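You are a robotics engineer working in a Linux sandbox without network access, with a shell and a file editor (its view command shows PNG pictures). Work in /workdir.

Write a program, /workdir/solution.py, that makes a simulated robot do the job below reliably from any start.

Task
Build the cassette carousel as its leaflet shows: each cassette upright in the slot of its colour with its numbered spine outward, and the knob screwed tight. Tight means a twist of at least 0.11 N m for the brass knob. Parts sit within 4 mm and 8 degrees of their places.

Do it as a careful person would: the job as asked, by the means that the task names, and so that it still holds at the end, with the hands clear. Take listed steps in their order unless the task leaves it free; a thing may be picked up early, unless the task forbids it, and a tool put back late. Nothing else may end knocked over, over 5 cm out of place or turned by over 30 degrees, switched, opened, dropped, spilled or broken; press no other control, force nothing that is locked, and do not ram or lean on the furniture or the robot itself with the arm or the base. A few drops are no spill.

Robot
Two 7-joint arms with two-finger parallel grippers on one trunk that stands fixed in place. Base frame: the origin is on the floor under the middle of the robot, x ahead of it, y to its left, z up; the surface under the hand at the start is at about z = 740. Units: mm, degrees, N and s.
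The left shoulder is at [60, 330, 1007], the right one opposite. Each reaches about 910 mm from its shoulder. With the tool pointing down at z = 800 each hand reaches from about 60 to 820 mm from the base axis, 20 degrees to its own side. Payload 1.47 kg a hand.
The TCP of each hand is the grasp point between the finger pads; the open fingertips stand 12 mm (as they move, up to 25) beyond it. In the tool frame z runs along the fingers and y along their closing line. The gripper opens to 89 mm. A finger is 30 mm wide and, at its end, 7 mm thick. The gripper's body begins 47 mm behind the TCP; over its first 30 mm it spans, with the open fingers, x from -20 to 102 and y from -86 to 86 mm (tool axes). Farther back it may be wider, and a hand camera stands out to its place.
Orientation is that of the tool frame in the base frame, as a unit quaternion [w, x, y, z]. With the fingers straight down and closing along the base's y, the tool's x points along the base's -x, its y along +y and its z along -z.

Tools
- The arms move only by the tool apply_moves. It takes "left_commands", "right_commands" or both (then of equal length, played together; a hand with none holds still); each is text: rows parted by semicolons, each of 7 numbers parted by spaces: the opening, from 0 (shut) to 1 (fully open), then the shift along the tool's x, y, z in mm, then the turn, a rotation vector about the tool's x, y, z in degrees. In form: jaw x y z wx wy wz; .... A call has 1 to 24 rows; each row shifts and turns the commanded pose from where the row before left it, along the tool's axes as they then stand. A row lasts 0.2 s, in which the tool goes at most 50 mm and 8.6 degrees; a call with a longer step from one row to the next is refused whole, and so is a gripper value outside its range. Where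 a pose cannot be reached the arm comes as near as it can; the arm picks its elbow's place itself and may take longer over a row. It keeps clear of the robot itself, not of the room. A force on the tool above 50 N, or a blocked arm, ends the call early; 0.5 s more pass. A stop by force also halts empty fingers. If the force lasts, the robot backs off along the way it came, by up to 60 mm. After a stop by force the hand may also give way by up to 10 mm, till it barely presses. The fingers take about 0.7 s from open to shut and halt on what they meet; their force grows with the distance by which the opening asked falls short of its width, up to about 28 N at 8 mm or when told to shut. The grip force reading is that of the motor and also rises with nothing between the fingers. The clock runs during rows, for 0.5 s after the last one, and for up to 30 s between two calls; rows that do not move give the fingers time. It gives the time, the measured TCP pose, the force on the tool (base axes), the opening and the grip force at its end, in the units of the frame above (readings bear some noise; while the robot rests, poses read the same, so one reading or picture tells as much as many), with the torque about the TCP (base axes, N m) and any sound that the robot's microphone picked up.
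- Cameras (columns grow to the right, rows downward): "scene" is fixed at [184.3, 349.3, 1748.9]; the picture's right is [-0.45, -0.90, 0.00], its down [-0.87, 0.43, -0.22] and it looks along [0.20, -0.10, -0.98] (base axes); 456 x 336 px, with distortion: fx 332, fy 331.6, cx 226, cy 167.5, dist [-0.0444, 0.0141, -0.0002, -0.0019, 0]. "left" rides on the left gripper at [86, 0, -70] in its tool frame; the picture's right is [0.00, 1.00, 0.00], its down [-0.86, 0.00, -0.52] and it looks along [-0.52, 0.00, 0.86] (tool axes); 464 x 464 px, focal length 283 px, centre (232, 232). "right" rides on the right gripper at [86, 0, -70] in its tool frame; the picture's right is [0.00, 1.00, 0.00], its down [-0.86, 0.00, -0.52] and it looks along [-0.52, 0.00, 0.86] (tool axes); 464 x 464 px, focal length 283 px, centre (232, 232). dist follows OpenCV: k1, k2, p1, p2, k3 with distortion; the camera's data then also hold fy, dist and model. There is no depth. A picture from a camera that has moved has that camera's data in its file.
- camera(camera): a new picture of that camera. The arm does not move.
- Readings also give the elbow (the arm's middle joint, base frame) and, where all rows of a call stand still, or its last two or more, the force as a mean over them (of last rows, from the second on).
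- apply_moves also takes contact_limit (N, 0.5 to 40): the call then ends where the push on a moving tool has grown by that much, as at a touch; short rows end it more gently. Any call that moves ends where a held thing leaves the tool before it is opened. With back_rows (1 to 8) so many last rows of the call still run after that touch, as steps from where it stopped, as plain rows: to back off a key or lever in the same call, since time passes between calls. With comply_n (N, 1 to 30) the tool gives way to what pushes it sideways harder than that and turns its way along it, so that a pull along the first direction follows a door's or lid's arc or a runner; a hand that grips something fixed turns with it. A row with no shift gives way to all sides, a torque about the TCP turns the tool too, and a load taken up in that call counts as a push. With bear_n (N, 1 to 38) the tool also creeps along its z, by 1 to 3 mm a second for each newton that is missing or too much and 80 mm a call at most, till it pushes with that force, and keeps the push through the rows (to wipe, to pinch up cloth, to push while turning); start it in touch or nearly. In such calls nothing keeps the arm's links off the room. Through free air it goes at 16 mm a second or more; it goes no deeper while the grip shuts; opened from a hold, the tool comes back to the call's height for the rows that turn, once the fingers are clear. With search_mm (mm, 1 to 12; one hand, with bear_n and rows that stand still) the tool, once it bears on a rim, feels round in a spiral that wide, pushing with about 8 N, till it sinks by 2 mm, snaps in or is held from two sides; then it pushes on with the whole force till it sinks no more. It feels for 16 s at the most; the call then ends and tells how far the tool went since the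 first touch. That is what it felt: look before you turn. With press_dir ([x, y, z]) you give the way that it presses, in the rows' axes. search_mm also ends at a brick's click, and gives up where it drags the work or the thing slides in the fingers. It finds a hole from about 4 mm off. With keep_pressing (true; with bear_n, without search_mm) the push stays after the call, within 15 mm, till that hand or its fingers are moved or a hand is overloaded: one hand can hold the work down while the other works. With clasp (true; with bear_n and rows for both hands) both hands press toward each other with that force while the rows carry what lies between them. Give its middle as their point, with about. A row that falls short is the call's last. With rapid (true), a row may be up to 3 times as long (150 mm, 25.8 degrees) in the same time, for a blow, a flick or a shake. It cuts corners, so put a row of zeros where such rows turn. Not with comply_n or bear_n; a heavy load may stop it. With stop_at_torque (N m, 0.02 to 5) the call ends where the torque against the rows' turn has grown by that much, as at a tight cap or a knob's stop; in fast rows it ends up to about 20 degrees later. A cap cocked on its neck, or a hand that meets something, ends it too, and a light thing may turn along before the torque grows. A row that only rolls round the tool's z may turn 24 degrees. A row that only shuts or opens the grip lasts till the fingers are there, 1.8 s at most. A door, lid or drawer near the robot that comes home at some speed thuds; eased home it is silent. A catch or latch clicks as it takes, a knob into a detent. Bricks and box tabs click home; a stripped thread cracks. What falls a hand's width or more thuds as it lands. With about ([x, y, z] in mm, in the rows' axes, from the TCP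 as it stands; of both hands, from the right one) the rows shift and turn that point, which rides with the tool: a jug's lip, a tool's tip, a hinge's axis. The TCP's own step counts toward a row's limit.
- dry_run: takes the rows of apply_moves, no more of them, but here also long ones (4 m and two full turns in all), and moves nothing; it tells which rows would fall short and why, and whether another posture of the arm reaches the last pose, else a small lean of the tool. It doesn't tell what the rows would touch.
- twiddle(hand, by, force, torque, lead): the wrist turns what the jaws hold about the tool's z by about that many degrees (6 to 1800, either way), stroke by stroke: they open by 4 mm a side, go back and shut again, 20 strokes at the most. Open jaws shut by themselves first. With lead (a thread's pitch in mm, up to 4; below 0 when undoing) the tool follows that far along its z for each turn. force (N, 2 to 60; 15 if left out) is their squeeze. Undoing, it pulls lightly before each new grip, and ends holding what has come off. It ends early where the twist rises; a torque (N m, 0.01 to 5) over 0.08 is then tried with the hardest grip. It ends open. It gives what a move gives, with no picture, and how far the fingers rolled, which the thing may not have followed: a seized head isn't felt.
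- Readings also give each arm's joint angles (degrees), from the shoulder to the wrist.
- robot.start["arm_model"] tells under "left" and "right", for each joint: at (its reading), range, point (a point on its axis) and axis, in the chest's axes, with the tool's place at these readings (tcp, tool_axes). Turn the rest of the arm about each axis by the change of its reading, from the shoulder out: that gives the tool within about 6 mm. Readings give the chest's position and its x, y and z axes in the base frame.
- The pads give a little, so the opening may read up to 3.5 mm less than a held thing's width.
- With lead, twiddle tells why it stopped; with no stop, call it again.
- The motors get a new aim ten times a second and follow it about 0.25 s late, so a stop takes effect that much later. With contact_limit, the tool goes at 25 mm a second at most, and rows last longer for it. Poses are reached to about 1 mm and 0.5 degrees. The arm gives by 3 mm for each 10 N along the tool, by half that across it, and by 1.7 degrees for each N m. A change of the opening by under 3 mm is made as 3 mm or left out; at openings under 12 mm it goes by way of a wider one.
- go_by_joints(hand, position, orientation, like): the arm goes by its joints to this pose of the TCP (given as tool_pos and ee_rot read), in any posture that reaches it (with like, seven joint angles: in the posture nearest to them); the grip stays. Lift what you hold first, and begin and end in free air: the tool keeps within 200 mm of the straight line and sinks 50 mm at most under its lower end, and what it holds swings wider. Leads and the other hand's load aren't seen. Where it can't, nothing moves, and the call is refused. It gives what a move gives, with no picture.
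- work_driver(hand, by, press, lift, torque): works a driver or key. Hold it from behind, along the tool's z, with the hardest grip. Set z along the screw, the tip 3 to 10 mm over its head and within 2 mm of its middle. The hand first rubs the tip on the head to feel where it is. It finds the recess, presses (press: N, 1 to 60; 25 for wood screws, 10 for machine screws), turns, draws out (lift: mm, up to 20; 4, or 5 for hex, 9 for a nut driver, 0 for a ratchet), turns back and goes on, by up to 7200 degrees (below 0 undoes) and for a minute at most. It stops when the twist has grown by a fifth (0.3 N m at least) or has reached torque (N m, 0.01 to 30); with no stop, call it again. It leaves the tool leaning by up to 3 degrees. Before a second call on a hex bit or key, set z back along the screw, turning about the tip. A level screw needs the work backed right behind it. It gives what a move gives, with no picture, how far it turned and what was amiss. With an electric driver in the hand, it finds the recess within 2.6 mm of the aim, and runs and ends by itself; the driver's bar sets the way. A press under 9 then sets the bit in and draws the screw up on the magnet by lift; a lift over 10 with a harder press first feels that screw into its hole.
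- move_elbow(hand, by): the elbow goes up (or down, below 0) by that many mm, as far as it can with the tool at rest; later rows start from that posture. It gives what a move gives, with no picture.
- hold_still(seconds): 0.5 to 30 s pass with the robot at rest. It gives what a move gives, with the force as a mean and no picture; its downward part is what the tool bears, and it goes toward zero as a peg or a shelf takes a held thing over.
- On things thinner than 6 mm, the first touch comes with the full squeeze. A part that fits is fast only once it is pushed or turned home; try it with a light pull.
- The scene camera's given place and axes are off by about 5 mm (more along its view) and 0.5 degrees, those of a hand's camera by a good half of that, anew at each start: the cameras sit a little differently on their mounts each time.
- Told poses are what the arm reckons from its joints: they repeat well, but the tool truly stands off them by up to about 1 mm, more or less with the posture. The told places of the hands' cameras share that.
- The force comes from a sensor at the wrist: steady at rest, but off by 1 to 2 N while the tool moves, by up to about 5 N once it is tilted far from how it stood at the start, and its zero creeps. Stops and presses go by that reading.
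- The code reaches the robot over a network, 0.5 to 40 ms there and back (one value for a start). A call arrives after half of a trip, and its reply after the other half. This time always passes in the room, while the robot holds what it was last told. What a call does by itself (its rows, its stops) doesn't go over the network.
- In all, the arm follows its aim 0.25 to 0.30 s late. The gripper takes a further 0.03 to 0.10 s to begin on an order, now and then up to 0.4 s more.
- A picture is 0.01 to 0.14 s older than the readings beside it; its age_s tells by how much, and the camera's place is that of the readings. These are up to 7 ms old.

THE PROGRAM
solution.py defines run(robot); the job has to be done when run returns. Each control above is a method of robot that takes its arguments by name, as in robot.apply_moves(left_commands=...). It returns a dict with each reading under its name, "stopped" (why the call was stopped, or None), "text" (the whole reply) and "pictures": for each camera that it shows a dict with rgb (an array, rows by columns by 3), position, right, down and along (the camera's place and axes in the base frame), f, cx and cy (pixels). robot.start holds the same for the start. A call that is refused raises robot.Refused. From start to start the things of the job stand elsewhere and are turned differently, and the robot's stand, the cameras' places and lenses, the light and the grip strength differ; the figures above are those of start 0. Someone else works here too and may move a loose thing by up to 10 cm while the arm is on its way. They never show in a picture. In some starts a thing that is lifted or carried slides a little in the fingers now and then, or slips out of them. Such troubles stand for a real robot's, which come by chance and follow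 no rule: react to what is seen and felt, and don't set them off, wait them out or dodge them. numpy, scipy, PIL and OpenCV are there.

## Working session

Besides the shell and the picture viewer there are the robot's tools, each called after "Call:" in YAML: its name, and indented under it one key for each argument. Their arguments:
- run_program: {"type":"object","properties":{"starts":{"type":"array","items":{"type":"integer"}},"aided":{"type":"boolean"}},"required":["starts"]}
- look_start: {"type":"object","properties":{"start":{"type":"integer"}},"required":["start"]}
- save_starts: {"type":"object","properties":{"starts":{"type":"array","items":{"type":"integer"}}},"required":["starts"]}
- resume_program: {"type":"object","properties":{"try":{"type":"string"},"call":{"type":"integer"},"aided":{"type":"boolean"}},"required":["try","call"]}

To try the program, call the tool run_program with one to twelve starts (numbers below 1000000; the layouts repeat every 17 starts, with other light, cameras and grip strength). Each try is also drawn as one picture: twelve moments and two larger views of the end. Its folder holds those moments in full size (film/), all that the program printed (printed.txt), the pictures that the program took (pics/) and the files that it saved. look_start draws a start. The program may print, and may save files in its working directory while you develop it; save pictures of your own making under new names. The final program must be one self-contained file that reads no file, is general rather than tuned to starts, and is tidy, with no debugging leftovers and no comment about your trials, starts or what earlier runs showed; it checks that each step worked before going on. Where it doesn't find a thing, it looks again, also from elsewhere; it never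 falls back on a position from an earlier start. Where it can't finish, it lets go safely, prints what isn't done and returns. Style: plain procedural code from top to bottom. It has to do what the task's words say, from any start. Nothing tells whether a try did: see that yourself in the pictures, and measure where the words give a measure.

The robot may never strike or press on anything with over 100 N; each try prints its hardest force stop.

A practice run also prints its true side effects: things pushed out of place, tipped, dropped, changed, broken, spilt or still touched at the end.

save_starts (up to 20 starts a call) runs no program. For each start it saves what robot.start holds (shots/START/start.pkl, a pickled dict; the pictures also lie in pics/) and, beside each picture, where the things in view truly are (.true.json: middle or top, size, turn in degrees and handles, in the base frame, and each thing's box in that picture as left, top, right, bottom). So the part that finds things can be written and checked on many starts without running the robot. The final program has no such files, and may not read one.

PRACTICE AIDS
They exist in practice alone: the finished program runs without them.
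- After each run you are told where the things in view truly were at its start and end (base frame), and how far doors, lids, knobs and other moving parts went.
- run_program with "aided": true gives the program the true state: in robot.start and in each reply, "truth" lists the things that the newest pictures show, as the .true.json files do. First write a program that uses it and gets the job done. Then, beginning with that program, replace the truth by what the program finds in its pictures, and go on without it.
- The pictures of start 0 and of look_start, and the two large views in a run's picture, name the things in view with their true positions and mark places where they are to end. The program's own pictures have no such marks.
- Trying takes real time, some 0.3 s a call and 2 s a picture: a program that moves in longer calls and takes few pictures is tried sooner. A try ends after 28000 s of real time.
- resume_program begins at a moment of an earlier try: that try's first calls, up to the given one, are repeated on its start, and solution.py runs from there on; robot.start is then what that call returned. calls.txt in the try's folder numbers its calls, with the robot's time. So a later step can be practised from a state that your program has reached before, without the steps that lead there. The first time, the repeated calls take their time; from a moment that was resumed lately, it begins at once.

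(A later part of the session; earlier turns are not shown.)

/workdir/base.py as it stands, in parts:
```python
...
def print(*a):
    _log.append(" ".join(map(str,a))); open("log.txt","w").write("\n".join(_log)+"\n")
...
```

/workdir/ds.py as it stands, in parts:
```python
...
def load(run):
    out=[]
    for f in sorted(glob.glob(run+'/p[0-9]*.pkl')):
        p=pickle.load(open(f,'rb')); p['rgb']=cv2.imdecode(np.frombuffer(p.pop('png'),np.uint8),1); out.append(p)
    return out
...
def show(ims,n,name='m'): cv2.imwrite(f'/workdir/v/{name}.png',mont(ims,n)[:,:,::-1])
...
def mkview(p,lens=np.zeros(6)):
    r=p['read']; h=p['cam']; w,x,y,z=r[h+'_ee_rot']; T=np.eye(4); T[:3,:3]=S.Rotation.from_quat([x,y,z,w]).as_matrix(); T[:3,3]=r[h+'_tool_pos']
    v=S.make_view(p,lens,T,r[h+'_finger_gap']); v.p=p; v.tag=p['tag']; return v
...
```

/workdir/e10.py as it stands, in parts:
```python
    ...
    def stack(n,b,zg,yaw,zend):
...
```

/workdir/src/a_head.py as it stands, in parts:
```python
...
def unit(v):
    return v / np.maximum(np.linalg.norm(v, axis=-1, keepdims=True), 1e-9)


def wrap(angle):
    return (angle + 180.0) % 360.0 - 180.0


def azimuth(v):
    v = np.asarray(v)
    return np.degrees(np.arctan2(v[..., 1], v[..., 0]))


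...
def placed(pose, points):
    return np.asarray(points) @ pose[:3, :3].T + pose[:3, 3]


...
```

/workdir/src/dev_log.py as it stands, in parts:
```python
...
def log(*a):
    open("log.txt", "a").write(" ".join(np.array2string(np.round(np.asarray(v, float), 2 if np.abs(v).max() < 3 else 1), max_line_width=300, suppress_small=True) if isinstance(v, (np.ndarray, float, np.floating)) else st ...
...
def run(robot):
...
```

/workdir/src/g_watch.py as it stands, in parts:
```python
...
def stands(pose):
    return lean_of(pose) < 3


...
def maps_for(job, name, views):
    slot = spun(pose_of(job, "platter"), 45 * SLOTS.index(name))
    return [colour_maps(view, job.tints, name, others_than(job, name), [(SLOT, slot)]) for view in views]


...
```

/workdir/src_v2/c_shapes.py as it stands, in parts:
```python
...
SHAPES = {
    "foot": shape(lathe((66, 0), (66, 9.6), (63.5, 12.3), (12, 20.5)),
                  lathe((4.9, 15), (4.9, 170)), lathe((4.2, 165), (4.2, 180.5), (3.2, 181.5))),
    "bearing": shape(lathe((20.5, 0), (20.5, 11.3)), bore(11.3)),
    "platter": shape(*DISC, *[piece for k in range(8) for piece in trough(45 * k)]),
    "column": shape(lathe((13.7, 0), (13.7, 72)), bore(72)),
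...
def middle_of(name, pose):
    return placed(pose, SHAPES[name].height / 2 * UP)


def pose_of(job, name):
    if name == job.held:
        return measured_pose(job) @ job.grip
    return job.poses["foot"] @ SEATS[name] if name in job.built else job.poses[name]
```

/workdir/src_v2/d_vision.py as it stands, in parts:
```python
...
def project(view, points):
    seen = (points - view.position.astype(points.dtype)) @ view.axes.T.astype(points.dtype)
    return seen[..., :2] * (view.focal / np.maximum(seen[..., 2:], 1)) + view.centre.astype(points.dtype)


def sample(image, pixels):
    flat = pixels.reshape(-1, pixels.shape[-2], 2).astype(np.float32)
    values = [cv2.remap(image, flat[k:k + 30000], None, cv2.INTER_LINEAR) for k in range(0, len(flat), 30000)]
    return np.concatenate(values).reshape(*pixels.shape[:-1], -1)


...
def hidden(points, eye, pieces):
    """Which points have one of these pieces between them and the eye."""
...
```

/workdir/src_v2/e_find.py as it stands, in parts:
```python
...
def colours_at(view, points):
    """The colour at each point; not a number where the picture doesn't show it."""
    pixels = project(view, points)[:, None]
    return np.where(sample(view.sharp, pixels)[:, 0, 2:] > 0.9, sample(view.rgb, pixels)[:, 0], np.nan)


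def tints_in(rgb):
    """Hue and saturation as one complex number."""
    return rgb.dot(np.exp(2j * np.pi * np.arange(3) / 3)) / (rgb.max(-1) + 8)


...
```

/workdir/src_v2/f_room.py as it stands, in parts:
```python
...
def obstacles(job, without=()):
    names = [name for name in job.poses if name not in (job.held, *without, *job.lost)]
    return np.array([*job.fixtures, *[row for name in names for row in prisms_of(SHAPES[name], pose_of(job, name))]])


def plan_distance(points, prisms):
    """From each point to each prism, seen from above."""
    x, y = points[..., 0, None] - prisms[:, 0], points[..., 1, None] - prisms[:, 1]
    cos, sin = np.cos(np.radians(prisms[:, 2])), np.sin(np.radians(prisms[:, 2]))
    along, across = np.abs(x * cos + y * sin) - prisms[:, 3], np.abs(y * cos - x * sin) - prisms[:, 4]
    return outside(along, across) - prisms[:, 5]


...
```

View /workdir/v/m.png

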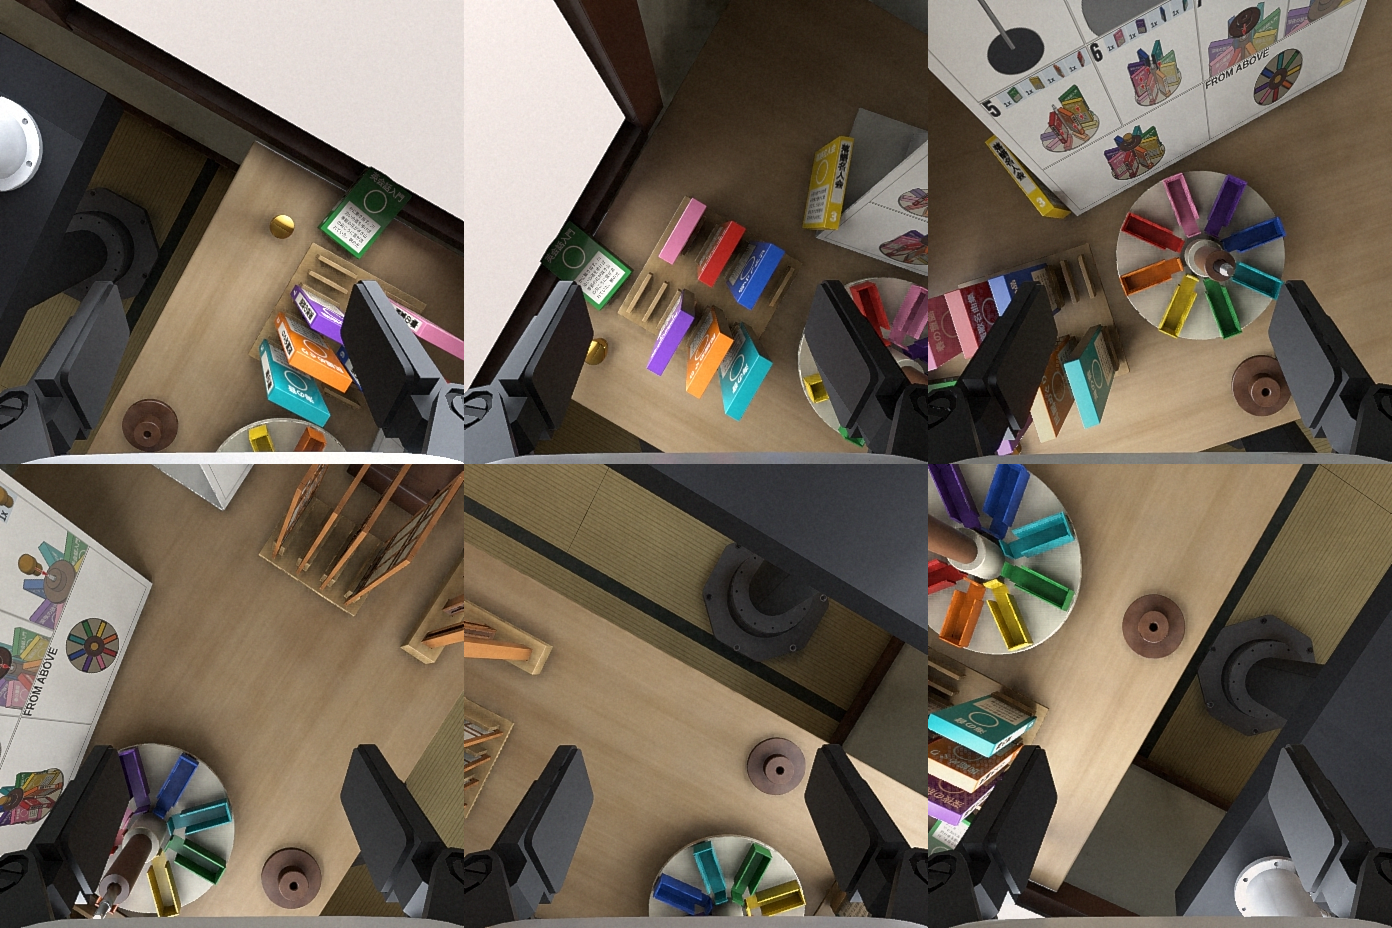

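```bash
cd /workdir && cat > t10.py <<'E'
from ds import *
S.log=lambda *a:None
ims=[]
for d in ('028_start3','028_start9','027_start11'):
    P=load('runs/'+d); j=[p['job'] for p in P if 'knob' in p['job']['poses']][0]; rack=np.mean([j['poses'][c][:3,3] for c in S.SLOTS],0)
    V=[mkview(p,j['lens']) for p in P if p['position'][1]>rack[1]-200][:60]
    ys=np.arange(150,330,2.); zs=np.arange(660,860,2.); xs=rack[0]+np.arange(-200,200,10.)
    pts=np.stack(np.broadcast_arrays(xs[None,None,:],rack[1]+ys[None,:,None],zs[:,None,None]),-1).reshape(-1,len(xs),3).astype(np.float32)
    tot=np.zeros((2,len(pts)))
    for v in V:
        a=S.project(v,pts); b=S.project(v,pts+np.float32([3,0,0])); run=b-a; n=run[...,1]-1j*run[...,0]; dbl=np.exp(2j*np.angle(n))
        f=S.sample(v.sharp,a); ok=((pts-v.position)@v.axes[2]>30)
        tot[0]+=((f[...,0]*dbl.real+f[...,1]*dbl.imag)*ok).sum(1); tot[1]+=(f[...,2]*ok).sum(1)
    m=(tot[0]/(tot[1]+50)).reshape(len(zs),len(ys)); mm=m.copy(); out=[]
    for _ in range(6):
        i,k=np.unravel_index(mm.argmax(),mm.shape); out.append((ys[k],zs[i],round(mm[i,k],2))); mm[max(i-5,0):i+6,max(k-4,0):k+5]=0
    print(d,len(V),np.array(out).tolist())
    ims.append(cv2.resize(np.dstack([np.uint8(np.clip(m[::-1]*300,0,255))]*3),None,fx=4,fy=4,interpolation=0))
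P=load('runs/028_start9'); k=[i for i,p in enumerate(P) if 'pink' in p['job']['lost']][-3:]
show(ims+[P[i]['rgb'] for i in k],3)
E
python3 t10.py
```

```text
028_start3 60 [[220.0, 748.0, 1.31], [226.0, 732.0, 0.92], [178.0, 742.0, 0.88], [230.0, 720.0, 0.86], [196.0, 736.0, 0.85], [236.0, 706.0, 0.79]]
028_start9 60 [[218.0, 750.0, 1.49], [196.0, 736.0, 1.24], [178.0, 740.0, 1.17], [224.0, 736.0, 1.03], [214.0, 762.0, 1.0], [192.0, 748.0, 0.95]]
027_start11 8 [[178.0, 740.0, 0.97], [172.0, 752.0, 0.93], [186.0, 726.0, 0.9], [192.0, 742.0, 0.88], [216.0, 754.0, 0.86], [200.0, 728.0, 0.82]]
```

View /workdir/v/m.png

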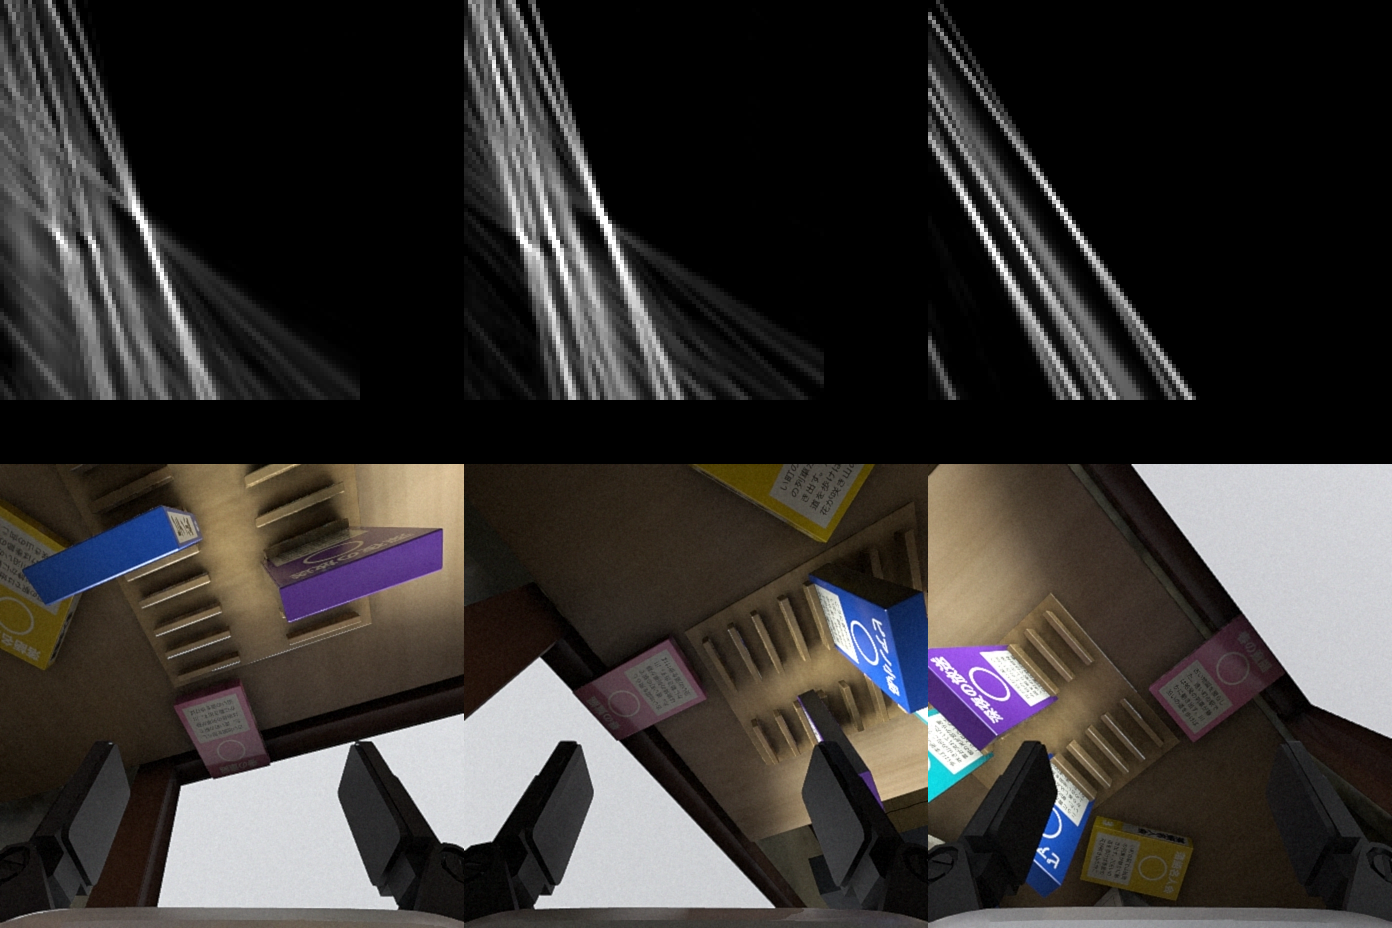

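```bash
cd /workdir && sed -n '/== orange 910/,/TROUBLE/p' runs/028_start3/log.txt | cut -c1-170; sed -n '/== orange 1063/,/TROUBLE/p' runs/028_start3/log.txt | cut -c1-170; sed -n '/rest orange/,/TROUBLE/p' runs/028_start9/log.txt | cut -c1-150 | grep -v travel; cat > t10.py <<'E'
from ds import *
for d in ('028_start3','028_start9'):
    P=load('runs/'+d); j=[p['job'] for p in P if 'knob' in p['job']['poses']][0]; rack=np.mean([j['poses'][c][:3,3] for c in S.SLOTS],0)
    V=[mkview(p,j['lens']) for p in P if p['position'][1]>rack[1]-200][-70:]
    ys=np.arange(150,260,2.); xs=np.arange(-500,300,2.); zs=np.arange(760,860,10.)
    pts=np.stack(np.broadcast_arrays(rack[0]+xs[:,None,None],rack[1]+ys[None,:,None],zs[None,None,:]),-1).reshape(-1,len(zs),3).astype(np.float32)
    tot=np.zeros((2,len(pts)))
    for v in V:
        a=S.project(v,pts); b=S.project(v,pts+np.float32([0,0,3])); run=b-a; n=run[...,1]-1j*run[...,0]; dbl=np.exp(2j*np.angle(n))
        f=S.sample(v.sharp,a); ok=((pts-v.position)@v.axes[2]>30)
        tot[0]+=((f[...,0]*dbl.real+f[...,1]*dbl.imag)*ok).sum(1); tot[1]+=(f[...,2]*ok).sum(1)
    mm=(tot[0]/(tot[1]+20)).reshape(len(xs),len(ys)); out=[]
    for _ in range(6):
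        i,k=np.unravel_index(mm.argmax(),mm.shape); out.append((xs[i],ys[k],round(mm[i,k],2))); mm[max(i-5,0):i+6,max(k-5,0):k+6]=0
    print(d,np.array(out).tolist())
E
python3 t10.py
```

```text
== orange 910.1
foot [636.4  89.6 740. ] spare -23. reach 624.7
  travel [ 489.8  307.3 1001.4  109.8    0.3    0.1] to [636.4  89.6 995.7  50.    0.    0. ] up 1001.4 via 0 cost 0. least 50.5
  pic 112 call 693 green [543.0, 489.0, 748.0] y-93.0 t90 z[740.0, 757.0]
  relocate foot 1.01 [636.8  89.6 740. ] 48.3 moved [ 0.48 -0.04]
  picked foot [636.8  89.6 918.2  49.9   0.    0. ] gap 10.
    ! apply_moves call 702  the force on the tool changed by as much as  [  1.6   3.7 -11.6]
TROUBLE the hand met something on its way
== orange 1063.3
foot [627.1  66.8 740. ] spare 1.4 reach 625.4
  regrasp orange -2.59 [677.3 217.4 788.4 -43.7   0.    8. ] 69 lean 0 tilt 82.5 tried 0
  travel [ 389.3  122.7 1037.5  -60.8   20.     0.3] to [685.3 225.8 871.4 -43.7   0.    8. ] up 1037.5 via 0 cost 1.16 least 31.9
  pic 133 call 814 green [543.0, 489.0, 748.0] y-93.0 t90 z[740.0, 757.0]
  relocate orange 0.65 [606.6 280.9 767.5] -132.3 moved [ 3.1 -3.1]
  pic 134 call 816 green [543.0, 489.0, 748.0] y-93.0 t90 z[740.0, 757.0]
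  relocate orange 0.66 [606.7 280.9 767.5] -132.3 moved [ 0.04 -0.02]
    ! apply_moves call 821  the held thing left the tool; the commanded  [ 0.9 -1.3  1.6]
  picked orange [682.1 216.2 788.4 -42.3   0.    8. ] gap 0.
TROUBLE the fingers didn't close on the orange as they should
  rest orange 0 [423.1 217.4 806.4  80.  -40.8  -0. ]
    ! apply_moves call 547  the force on the tool changed by as much as  [-1.3 -1.6  0.6]
  pic 84 call 555
  pic 85 call 560
  pic 86 call 565
    skin 1.17 [ 0.02 -0.16 -0.23 -0.05] [421.4 200.4 794.2] 0.39
    skin 1.17 [ 0.02 -0.16 -0.23 -0.05] [421.4 200.4 794.2] 0.4
    skin 1.17 [ 0.02 -0.16 -0.22 -0.05] [421.4 200.4 794.2] 0.4
    skin 1.17 [ 0.02 -0.16 -0.23 -0.05] [421.4 200.4 794.2] 0.39
    skin 1.17 [ 0.02 -0.16 -0.22 -0.05] [421.4 200.4 794.2] 0.39
  examined orange 0. [421.4 200.4 794.5] lean 0. x [0.17 0.99 0.  ]
TROUBLE the orange can't be found
028_start3 [[148.0, 220.0, 1.51], [156.0, 234.0, 1.27], [194.0, 188.0, 1.25], [230.0, 222.0, 1.18], [164.0, 248.0, 1.16], [142.0, 208.0, 1.09]]
028_start9 [[146.0, 220.0, 1.42], [194.0, 190.0, 0.97], [154.0, 234.0, 0.92], [166.0, 258.0, 0.84], [146.0, 192.0, 0.82], [228.0, 226.0, 0.8]]
```

```bash
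cd /workdir && python3 - <<'E'
from ds import *
S.log=lambda *a:None
P=load('runs/028_start9'); ims=[]
job=S.SimpleNamespace(**P[84]['job']); print({k:np.round([abs(v),np.degrees(np.angle(v))],2).tolist() for k,v in job.tints.items()})
V=[mkview(P[k],job.lens) for k in (84,85,86)]
M=S.maps_for(job,'orange',V)
P=load('runs/028_start3'); job=S.SimpleNamespace(**P[42]['job']); V2=[mkview(P[k],job.lens) for k in (43,44,46)]; M2=S.maps_for(job,'yellow',V2)
f=lambda m:(np.clip(m[...,:3],0,1)*255).astype(np.uint8)
show([v.p['rgb'] for v in V]+[f(m) for m in M+M2],3)
E
```

```text
{'red': [0.67, 2.07], 'orange': [0.68, 27.86], 'yellow': [0.58, 50.94], 'green': [0.45, 128.27], 'teal': [0.45, -177.73], 'blue': [0.41, -137.02], 'purple': [0.51, -93.53], 'pink': [0.32, -17.86], 'table': [0.24, 37.99]}
```

View /workdir/v/m.png

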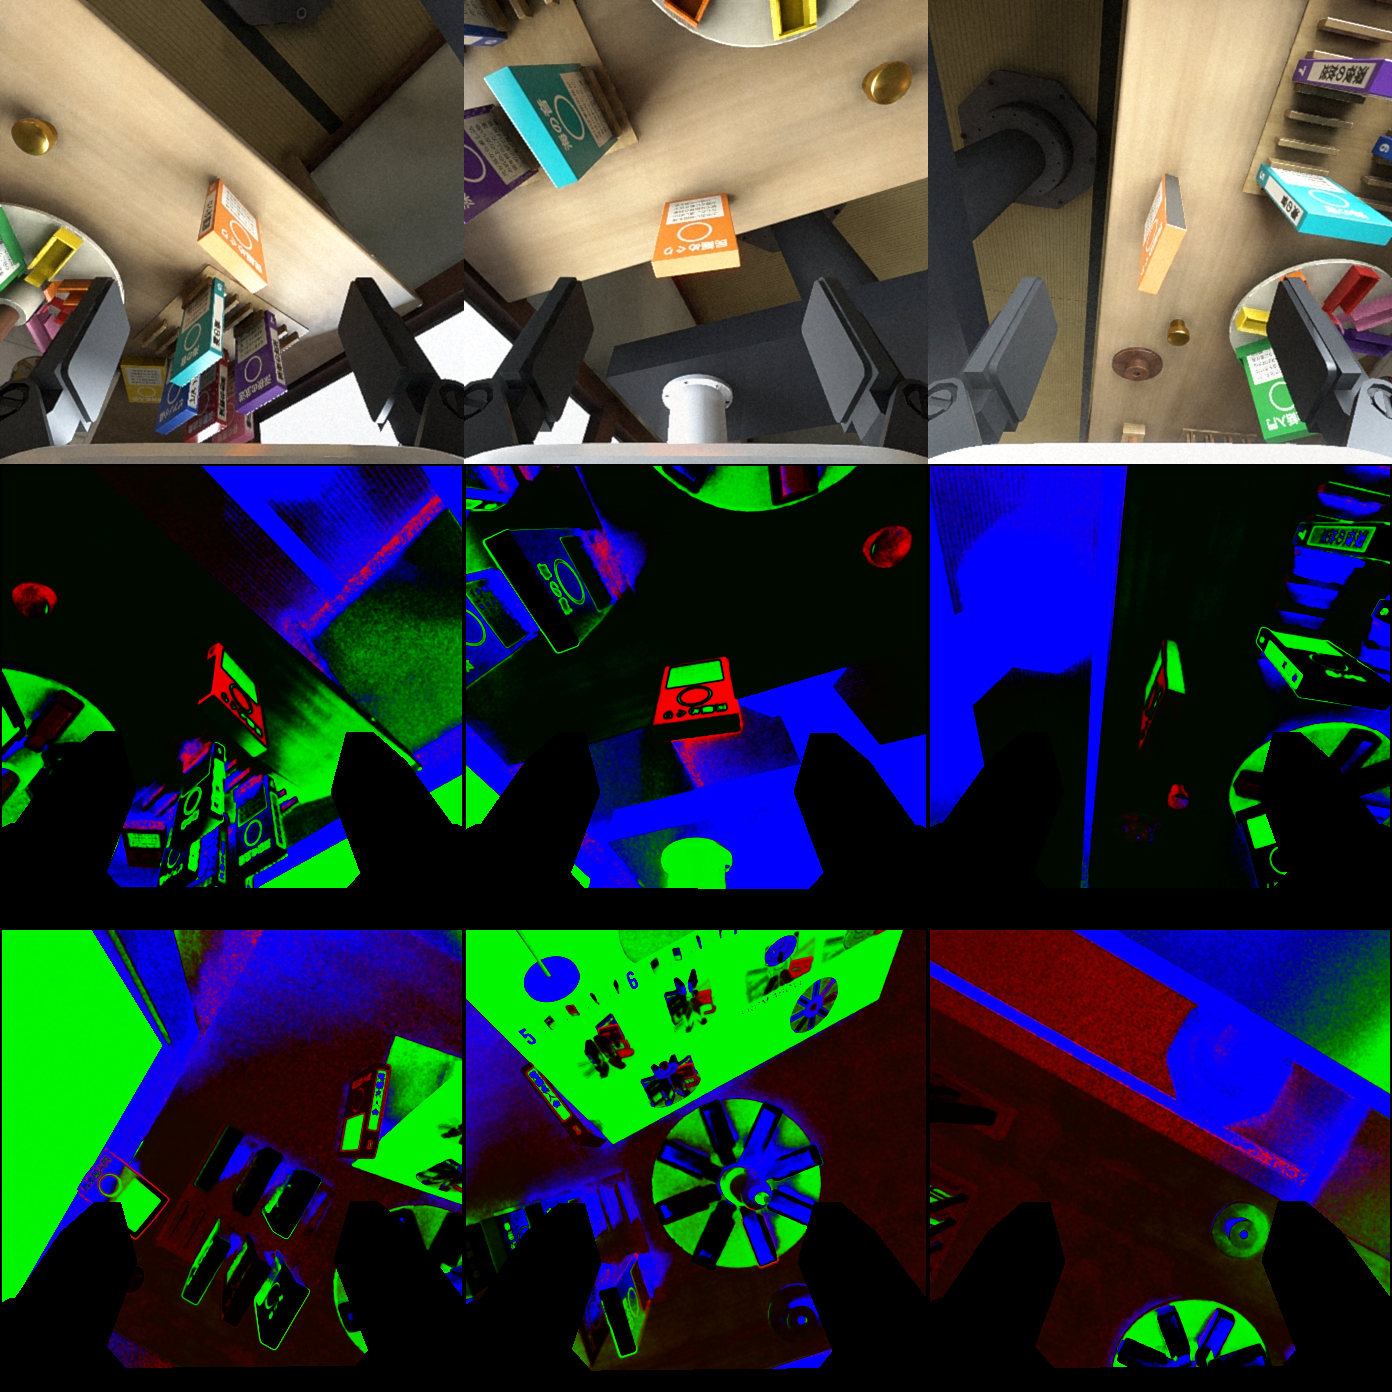

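```bash
cd /workdir && cat > t11.py <<'E'
from ds import *
rows={}
runs=sorted(glob.glob('runs/02[678]_start*'))
for d in runs:
    P=load(d); js=[p['job'] for p in P if 'knob' in p['job']['poses']]
    if not js: continue
    out=[]
    for p in P[::2]:
        j=p['job'] if 'knob' in p['job']['poses'] else js[0]
        if j['lost']: continue
        job=S.SimpleNamespace(**{**j,'held':None}); v=mkview(p,j['lens'])
        things=[(n,S.SHAPES[n],S.pose_of(job,n)) for n in j['poses'] if n!=j['held']]
        def vis(pts,own=None):
            ok=np.ones(len(pts),bool)
            for n,m,q in things:
                if n!=own: b=np.linalg.inv(q); ok&=~S.hidden(S.placed(b,pts),S.placed(b,v.position),m.pieces)
            return pts[ok]
        if j['held']: continue
        for k,c in enumerate(S.SLOTS):
            q=S.pose_of(job,c); loc=[[x,0,109] for x in(-20,0,20)]; s=np.sign(S.placed(np.linalg.inv(q),v.position)[1])
            if abs(S.unit(v.position-q[:3,3])@q[:3,1])>.3: loc+=[[x,8.3*s,z] for x in(-24,24) for z in(62,72,82)]
            pts=vis(S.placed(q,np.array(loc,float)),c)
            if len(pts): out+=[[k,*r] for r in S.colours_at(v,pts) if np.isfinite(r[0])]
        rack=np.mean([js[0]['poses'][c][:3,3] for c in S.SLOTS],0); g=np.random.default_rng(len(out)).uniform([-220,-560,0],[170,160,0],(25,3))+[rack[0],rack[1],740]
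        g=g[S.plan_distance(g,S.obstacles(job)).min(1)>10]; pts=vis(g)
        if len(pts): out+=[[8,*r] for r in S.colours_at(v,pts) if np.isfinite(r[0])]
    rows[d]=np.array(out)
pickle.dump(rows,open('col.pkl','wb'))
E
python3 t11.py; cat > t12.py <<'E'
from ds import *
rows=pickle.load(open('col.pkl','rb')); ims=[]
C=[(255,0,0),(255,128,0),(200,200,0),(0,160,0),(0,200,200),(0,0,255),(140,0,200),(255,100,200),(0,0,0)]
for d,r in list(rows.items())[:12]:
    im=np.full((300,440,3),255,np.uint8); t=S.tints_in(r[:,1:]); v=r[:,1:].max(1)
    for k,a,b in zip(r[:,0].astype(int),t,v):
        if k in(0,1,2,7,8):
            cv2.circle(im,(int(b*.8),int(295-abs(a)*300)),1,C[k],-1); cv2.circle(im,(int(225+b*.8),int(190-np.degrees(np.angle(a))*2.4)),1,C[k],-1)
    cv2.line(im,(215,0),(215,300),(0,0,0)); cv2.rectangle(im,(0,0),(439,299),(0,0,0),2); cv2.putText(im,d[5:],(5,15),0,.5,(0,0,0)); ims.append(im)
show(ims,4)
E
python3 t12.py
```

```text
Traceback (most recent call last):
  File "/workdir/t11.py", line 20, in <module>
    q=S.pose_of(job,c); loc=[[x,0,109] for x in(-20,0,20)]; s=np.sign(S.placed(np.linalg.inv(q),v.position)[1])
  File "/workdir/solution.py", line 418, in pose_of
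    return job.poses["foot"] @ SEATS[name] if name in job.built else job.poses[name]
                                                                     ~~~~~~~~~^^^^^^
KeyError: 'orange'
Traceback (most recent call last):
  File "/workdir/t12.py", line 2, in <module>
    rows=pickle.load(open('col.pkl','rb')); ims=[]
                     ~~~~^^^^^^^^^^^^^^^^
FileNotFoundError: [Errno 2] No such file or directory: 'col.pkl'
```

View /workdir/v/m.png

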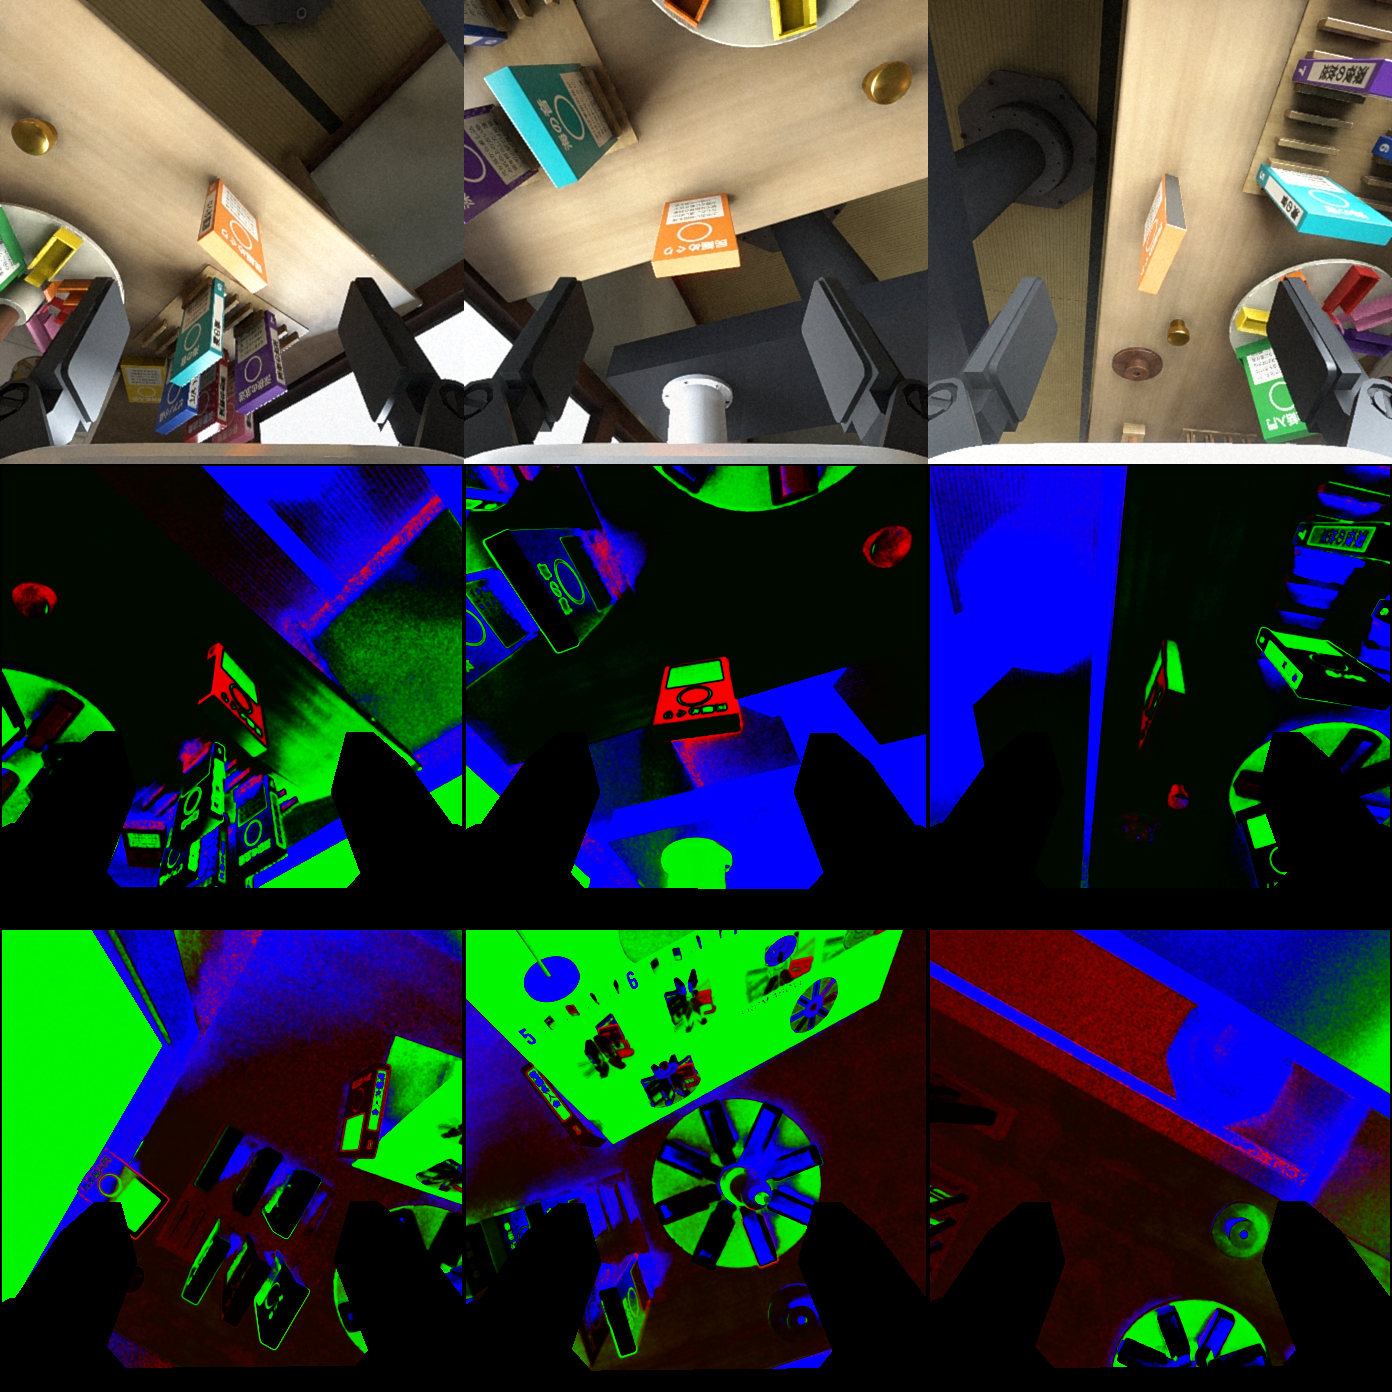

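```bash
cd /workdir && sed -i "s/        if j\['lost'\]: continue/        if j['lost'] or len(j['poses'])<14: continue/" t11.py && python3 t11.py && python3 t12.py && cp v/m.png v/m2.png && echo ok
```

```text
ok
```

View /workdir/v/m2.png

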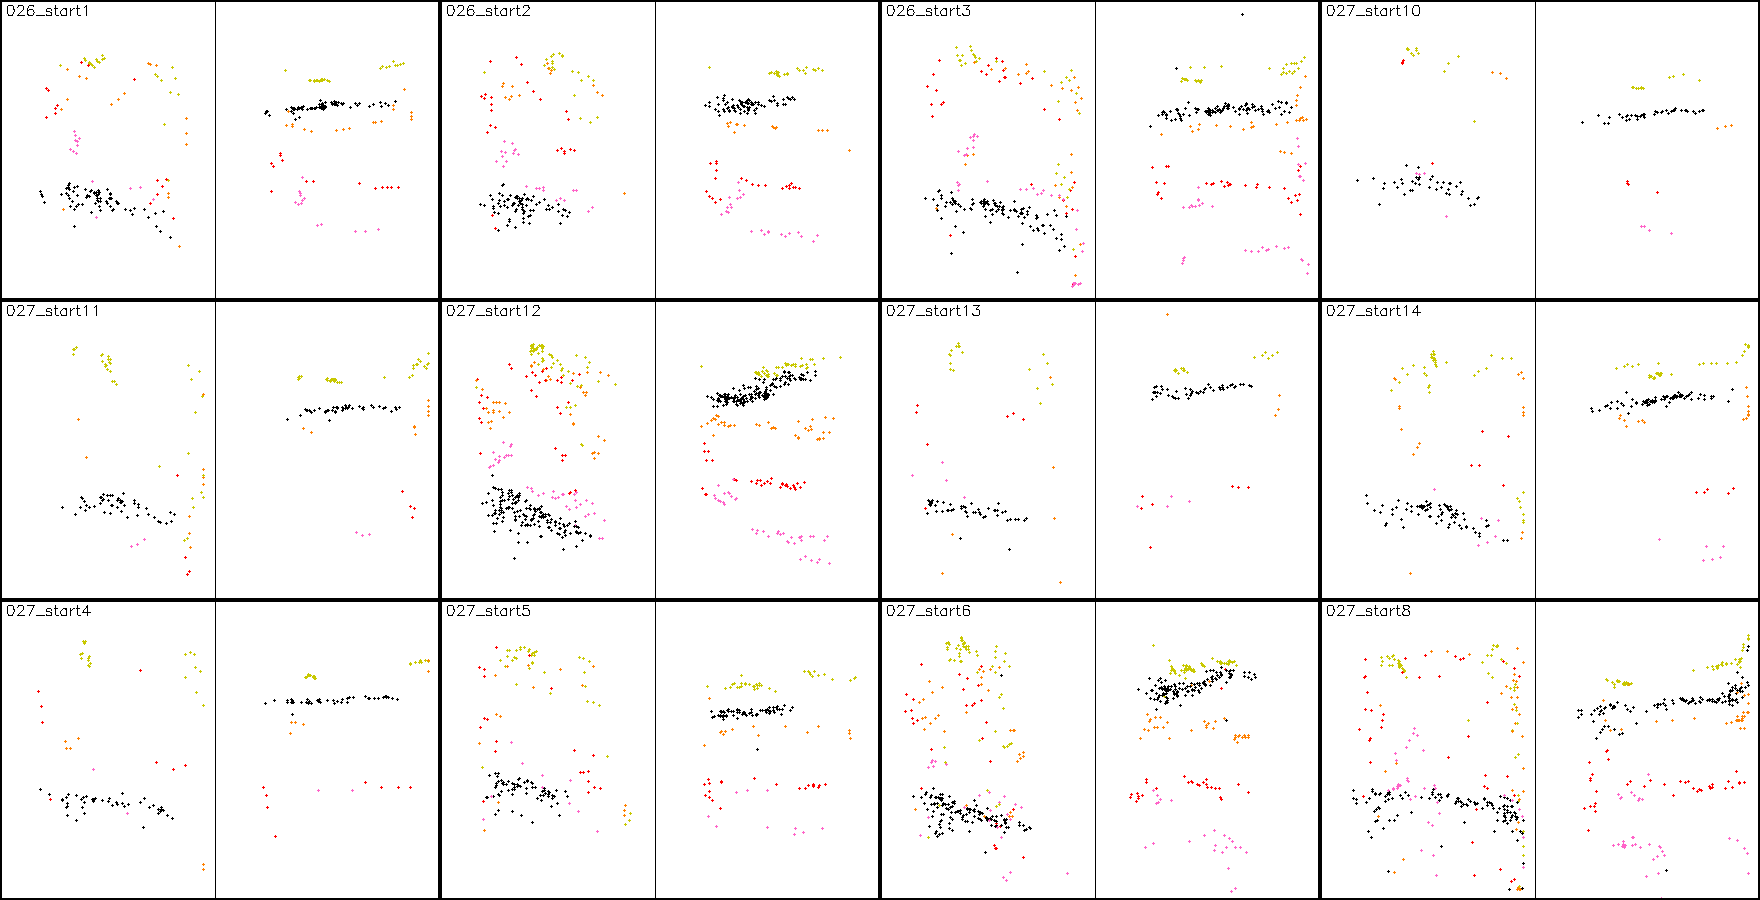

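```bash
cd /workdir && cat > t13.py <<'E'
from ds import *
rows=[]
for d in sorted(glob.glob('runs/02[678]_start*')):
    P=load(d)
    for p in P:
        j=p['job']
        if len(j['poses'])<14: continue
        job=S.SimpleNamespace(**{**j,'held':None}); v=None
        things=[(n,S.SHAPES[n],S.pose_of(job,n)) for n in j['poses'] if n!=j['held'] and n not in j['lost']]
        for k,c in enumerate(S.SLOTS):
            if c==j['held'] or c in j['lost']: continue
            q=S.pose_of(job,c); mid=S.middle_of(c,q); e=S.unit(p['position']-mid)@q[:3,0]
            if abs(e)<.2 or np.linalg.norm(p['position']-mid)>380: continue
            v=v or mkview(p,j['lens'])
            line=S.placed(q,[[34.5*np.sign(e),0,z] for z in (20,50,80,105)]); ok=np.isfinite(S.colours_at(v,line)[:,0]).all()
            for n,m,w in things:
                if n!=c and ok: b=np.linalg.inv(w); ok=not S.hidden(S.placed(b,line),S.placed(b,v.position),m.pieces).any()
            if not ok: continue
            yy,zz=np.meshgrid(np.arange(-10,11.),np.arange(110,-2,-1.)); pts=S.placed(q,np.dstack([0*yy+34.5*np.sign(e),yy,zz]))
            rows.append((e,k,np.median(v.rgb.max(-1)),S.sample(v.rgb,S.project(v,pts))))
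pickle.dump(rows,open('strips.pkl','wb'))
g=np.random.default_rng(0); A=[r for r in rows if r[0]>0]; B=[r for r in rows if r[0]<0]; print(len(A),len(B))
pick=lambda L:[cv2.resize(np.uint8(L[i][3]),None,fx=2,fy=2) for i in g.permutation(len(L))[:80]]
show(pick(A)+pick(B),40,'m2')
E
python3 t13.py
```

```text
166 773
```

View /workdir/v/m2.png

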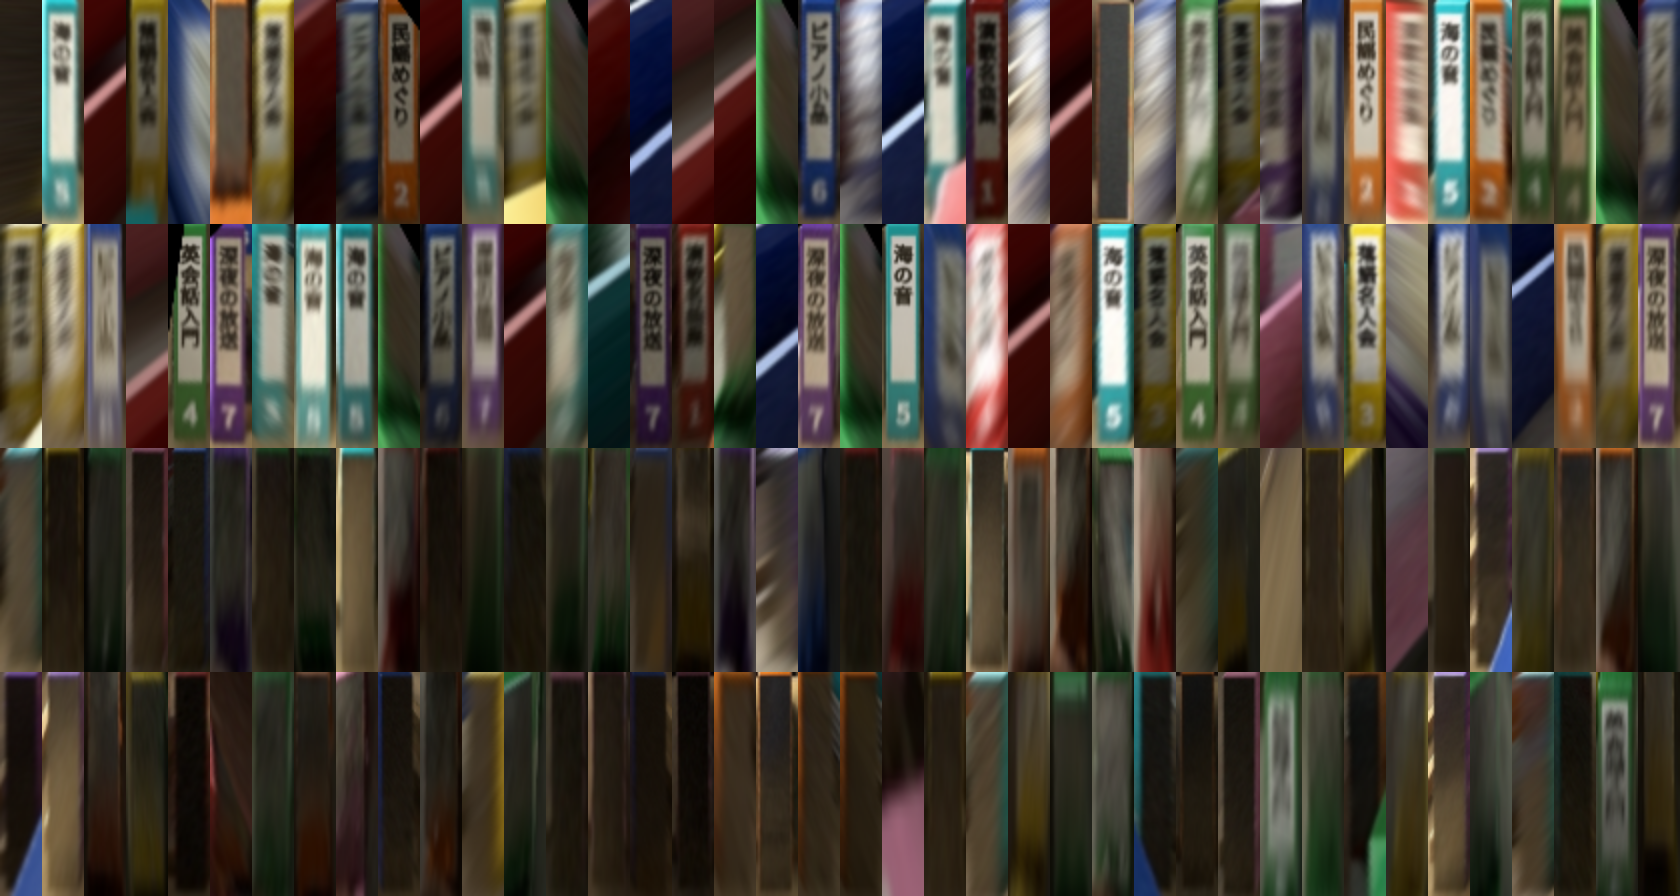

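```bash
cd /workdir && python3 - <<'E'
s=open('t13.py').read()
s=s.replace("if c==j['held'] or c in j['lost']: continue","if j['held'] in S.SLOTS or c in j['lost'] or ('028' in d and c in ('green','orange') and not (S.stands(j['poses'][c]) and abs(S.wrap(S.azimuth(j['poses'][c][:3,0])-180))<3 and c not in j['built'])): continue")
s=s.replace("rows.append((e,k,np.median(v.rgb.max(-1)),","rows.append((e,k,c in j['built'],")
s=s[:s.index("g=np.random")]
open('t13.py','w').write(s)
E
python3 t13.py; cat > t14.py <<'E'
from ds import *
R=pickle.load(open('strips.pkl','rb')); e=np.array([r[0] for r in R]); built=np.array([r[2] for r in R]); I=np.array([r[3] for r in R]); z=np.arange(110,-2,-1.)
W=np.log(I.min(-1)+6); V=np.log(I.max(-1)+6)
zone=lambda A,a,b,w=3:A[:,(z>=a)&(z<=b),10-w:11+w].mean((1,2))
F={'step':zone(W,35,45)-zone(W,21,28),'text':zone(V,35,45)-zone(V,78,100,2),
   'rough':np.abs(np.diff(V[:,8:48,8:13].mean(2)[:,::3],2,axis=1)).mean(1)*5,
   'sat':zone(V-W,5,27,5)-zone(V-W,35,100)}
F['min']=np.minimum(F['step'],F['text']); F['sum']=F['step']+F['text']
for lo,hi in((.2,.35),(.35,1)):
  for b in (False,True):
    m=(abs(e)>=lo)&(abs(e)<hi)&(built==b); print(lo,b,(m&(e>0)).sum(),(m&(e<0)).sum())
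    for k,f in F.items():
        q=lambda x,p:np.percentile(x,p).round(2) if len(x) else None
        print('   ',k,q(f[m&(e>0)],[0,5,25,50]),q(f[m&(e<0)],[50,75,95,100]))
E
python3 t14.py
```

```text
0.2 False 54 84
    step [-1.43 -0.25  0.05  0.26] [0.02 0.06 0.11 0.17]
    text [-1.09 -0.69 -0.04  0.16] [0.11 0.18 0.3  1.5 ]
    rough [0.04 0.15 0.28 0.53] [0.05 0.11 0.26 0.78]
    sat [-0.86 -0.18  0.02  0.21] [0.06 0.1  0.19 0.26]
    min [-1.43 -0.77 -0.07  0.05] [-0.    0.04  0.08  0.11]
    sum [-2.27 -1.04  0.12  0.35] [0.12 0.18 0.29 1.42]
0.2 True 5 109
    step [0.18 0.26 0.59 0.76] [0.38 0.51 0.73 0.99]
    text [-0.3  -0.26 -0.11  0.26] [-0.    0.13  0.31  0.59]
    rough [0.12 0.13 0.15 0.46] [0.06 0.11 0.24 0.41]
    sat [0.34 0.34 0.34 0.43] [0.52 0.78 1.06 1.21]
    min [-0.3  -0.26 -0.11  0.26] [-0.    0.11  0.29  0.56]
    sum [0.06 0.17 0.59 0.85] [0.36 0.54 0.95 1.3 ]
0.35 False 83 268
    step [-0.19  0.01  0.62  0.94] [0.01 0.04 0.1  0.2 ]
    text [-0.9  -0.62  0.26  0.53] [0.18 0.27 0.45 1.28]
    rough [0.1  0.13 1.07 1.9 ] [0.12 0.18 0.29 0.55]
    sat [-0.7  -0.51  0.06  0.28] [0.12 0.17 0.28 0.42]
    min [-0.9  -0.62  0.16  0.52] [0.   0.04 0.09 0.14]
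    sum [-0.97 -0.38  0.99  1.41] [0.19 0.27 0.46 1.19]
0.35 True 3 38
    step [0.87 0.91 1.09 1.32] [0.51 0.69 0.9  1.28]
    text [0.17 0.22 0.41 0.64] [-0.09  0.03  0.26  0.37]
    rough [1.22 1.36 1.9  2.59] [0.1  0.13 0.21 0.3 ]
    sat [0.49 0.5  0.55 0.61] [0.4  0.82 0.95 1.16]
    min [0.17 0.22 0.41 0.64] [-0.1  -0.02  0.16  0.26]
    sum [1.04 1.13 1.5  1.96] [0.45 0.65 0.75 0.94]
```

```bash
cd /workdir && cat >> t14.py <<'E'
m=np.flatnonzero((e>.35)&(F['rough']+F['step']<1.5)); print(len(m),e[m].round(2),(F['rough']+F['step'])[m].round(1))
show([cv2.resize(np.uint8(I[i]),None,fx=2,fy=2) for i in m],40,'m2')
E
python3 t14.py | tail -5
```

```text
    rough [1.22 1.36 1.9  2.59] [0.1  0.13 0.21 0.3 ]
    sat [0.49 0.5  0.55 0.61] [0.4  0.82 0.95 1.16]
    min [0.17 0.22 0.41 0.64] [-0.1  -0.02  0.16  0.26]
    sum [1.04 1.13 1.5  1.96] [0.45 0.65 0.75 0.94]
14 [0.58 0.36 0.47 0.5  0.5  0.5  0.5  0.47 0.47 0.48 0.47 0.47 0.47 0.56] [ 0.7  1.1  0.2  0.1 -0.1  0.1  0.1  0.5  1.   0.5  1.3  1.5  1.1  0.9]
```

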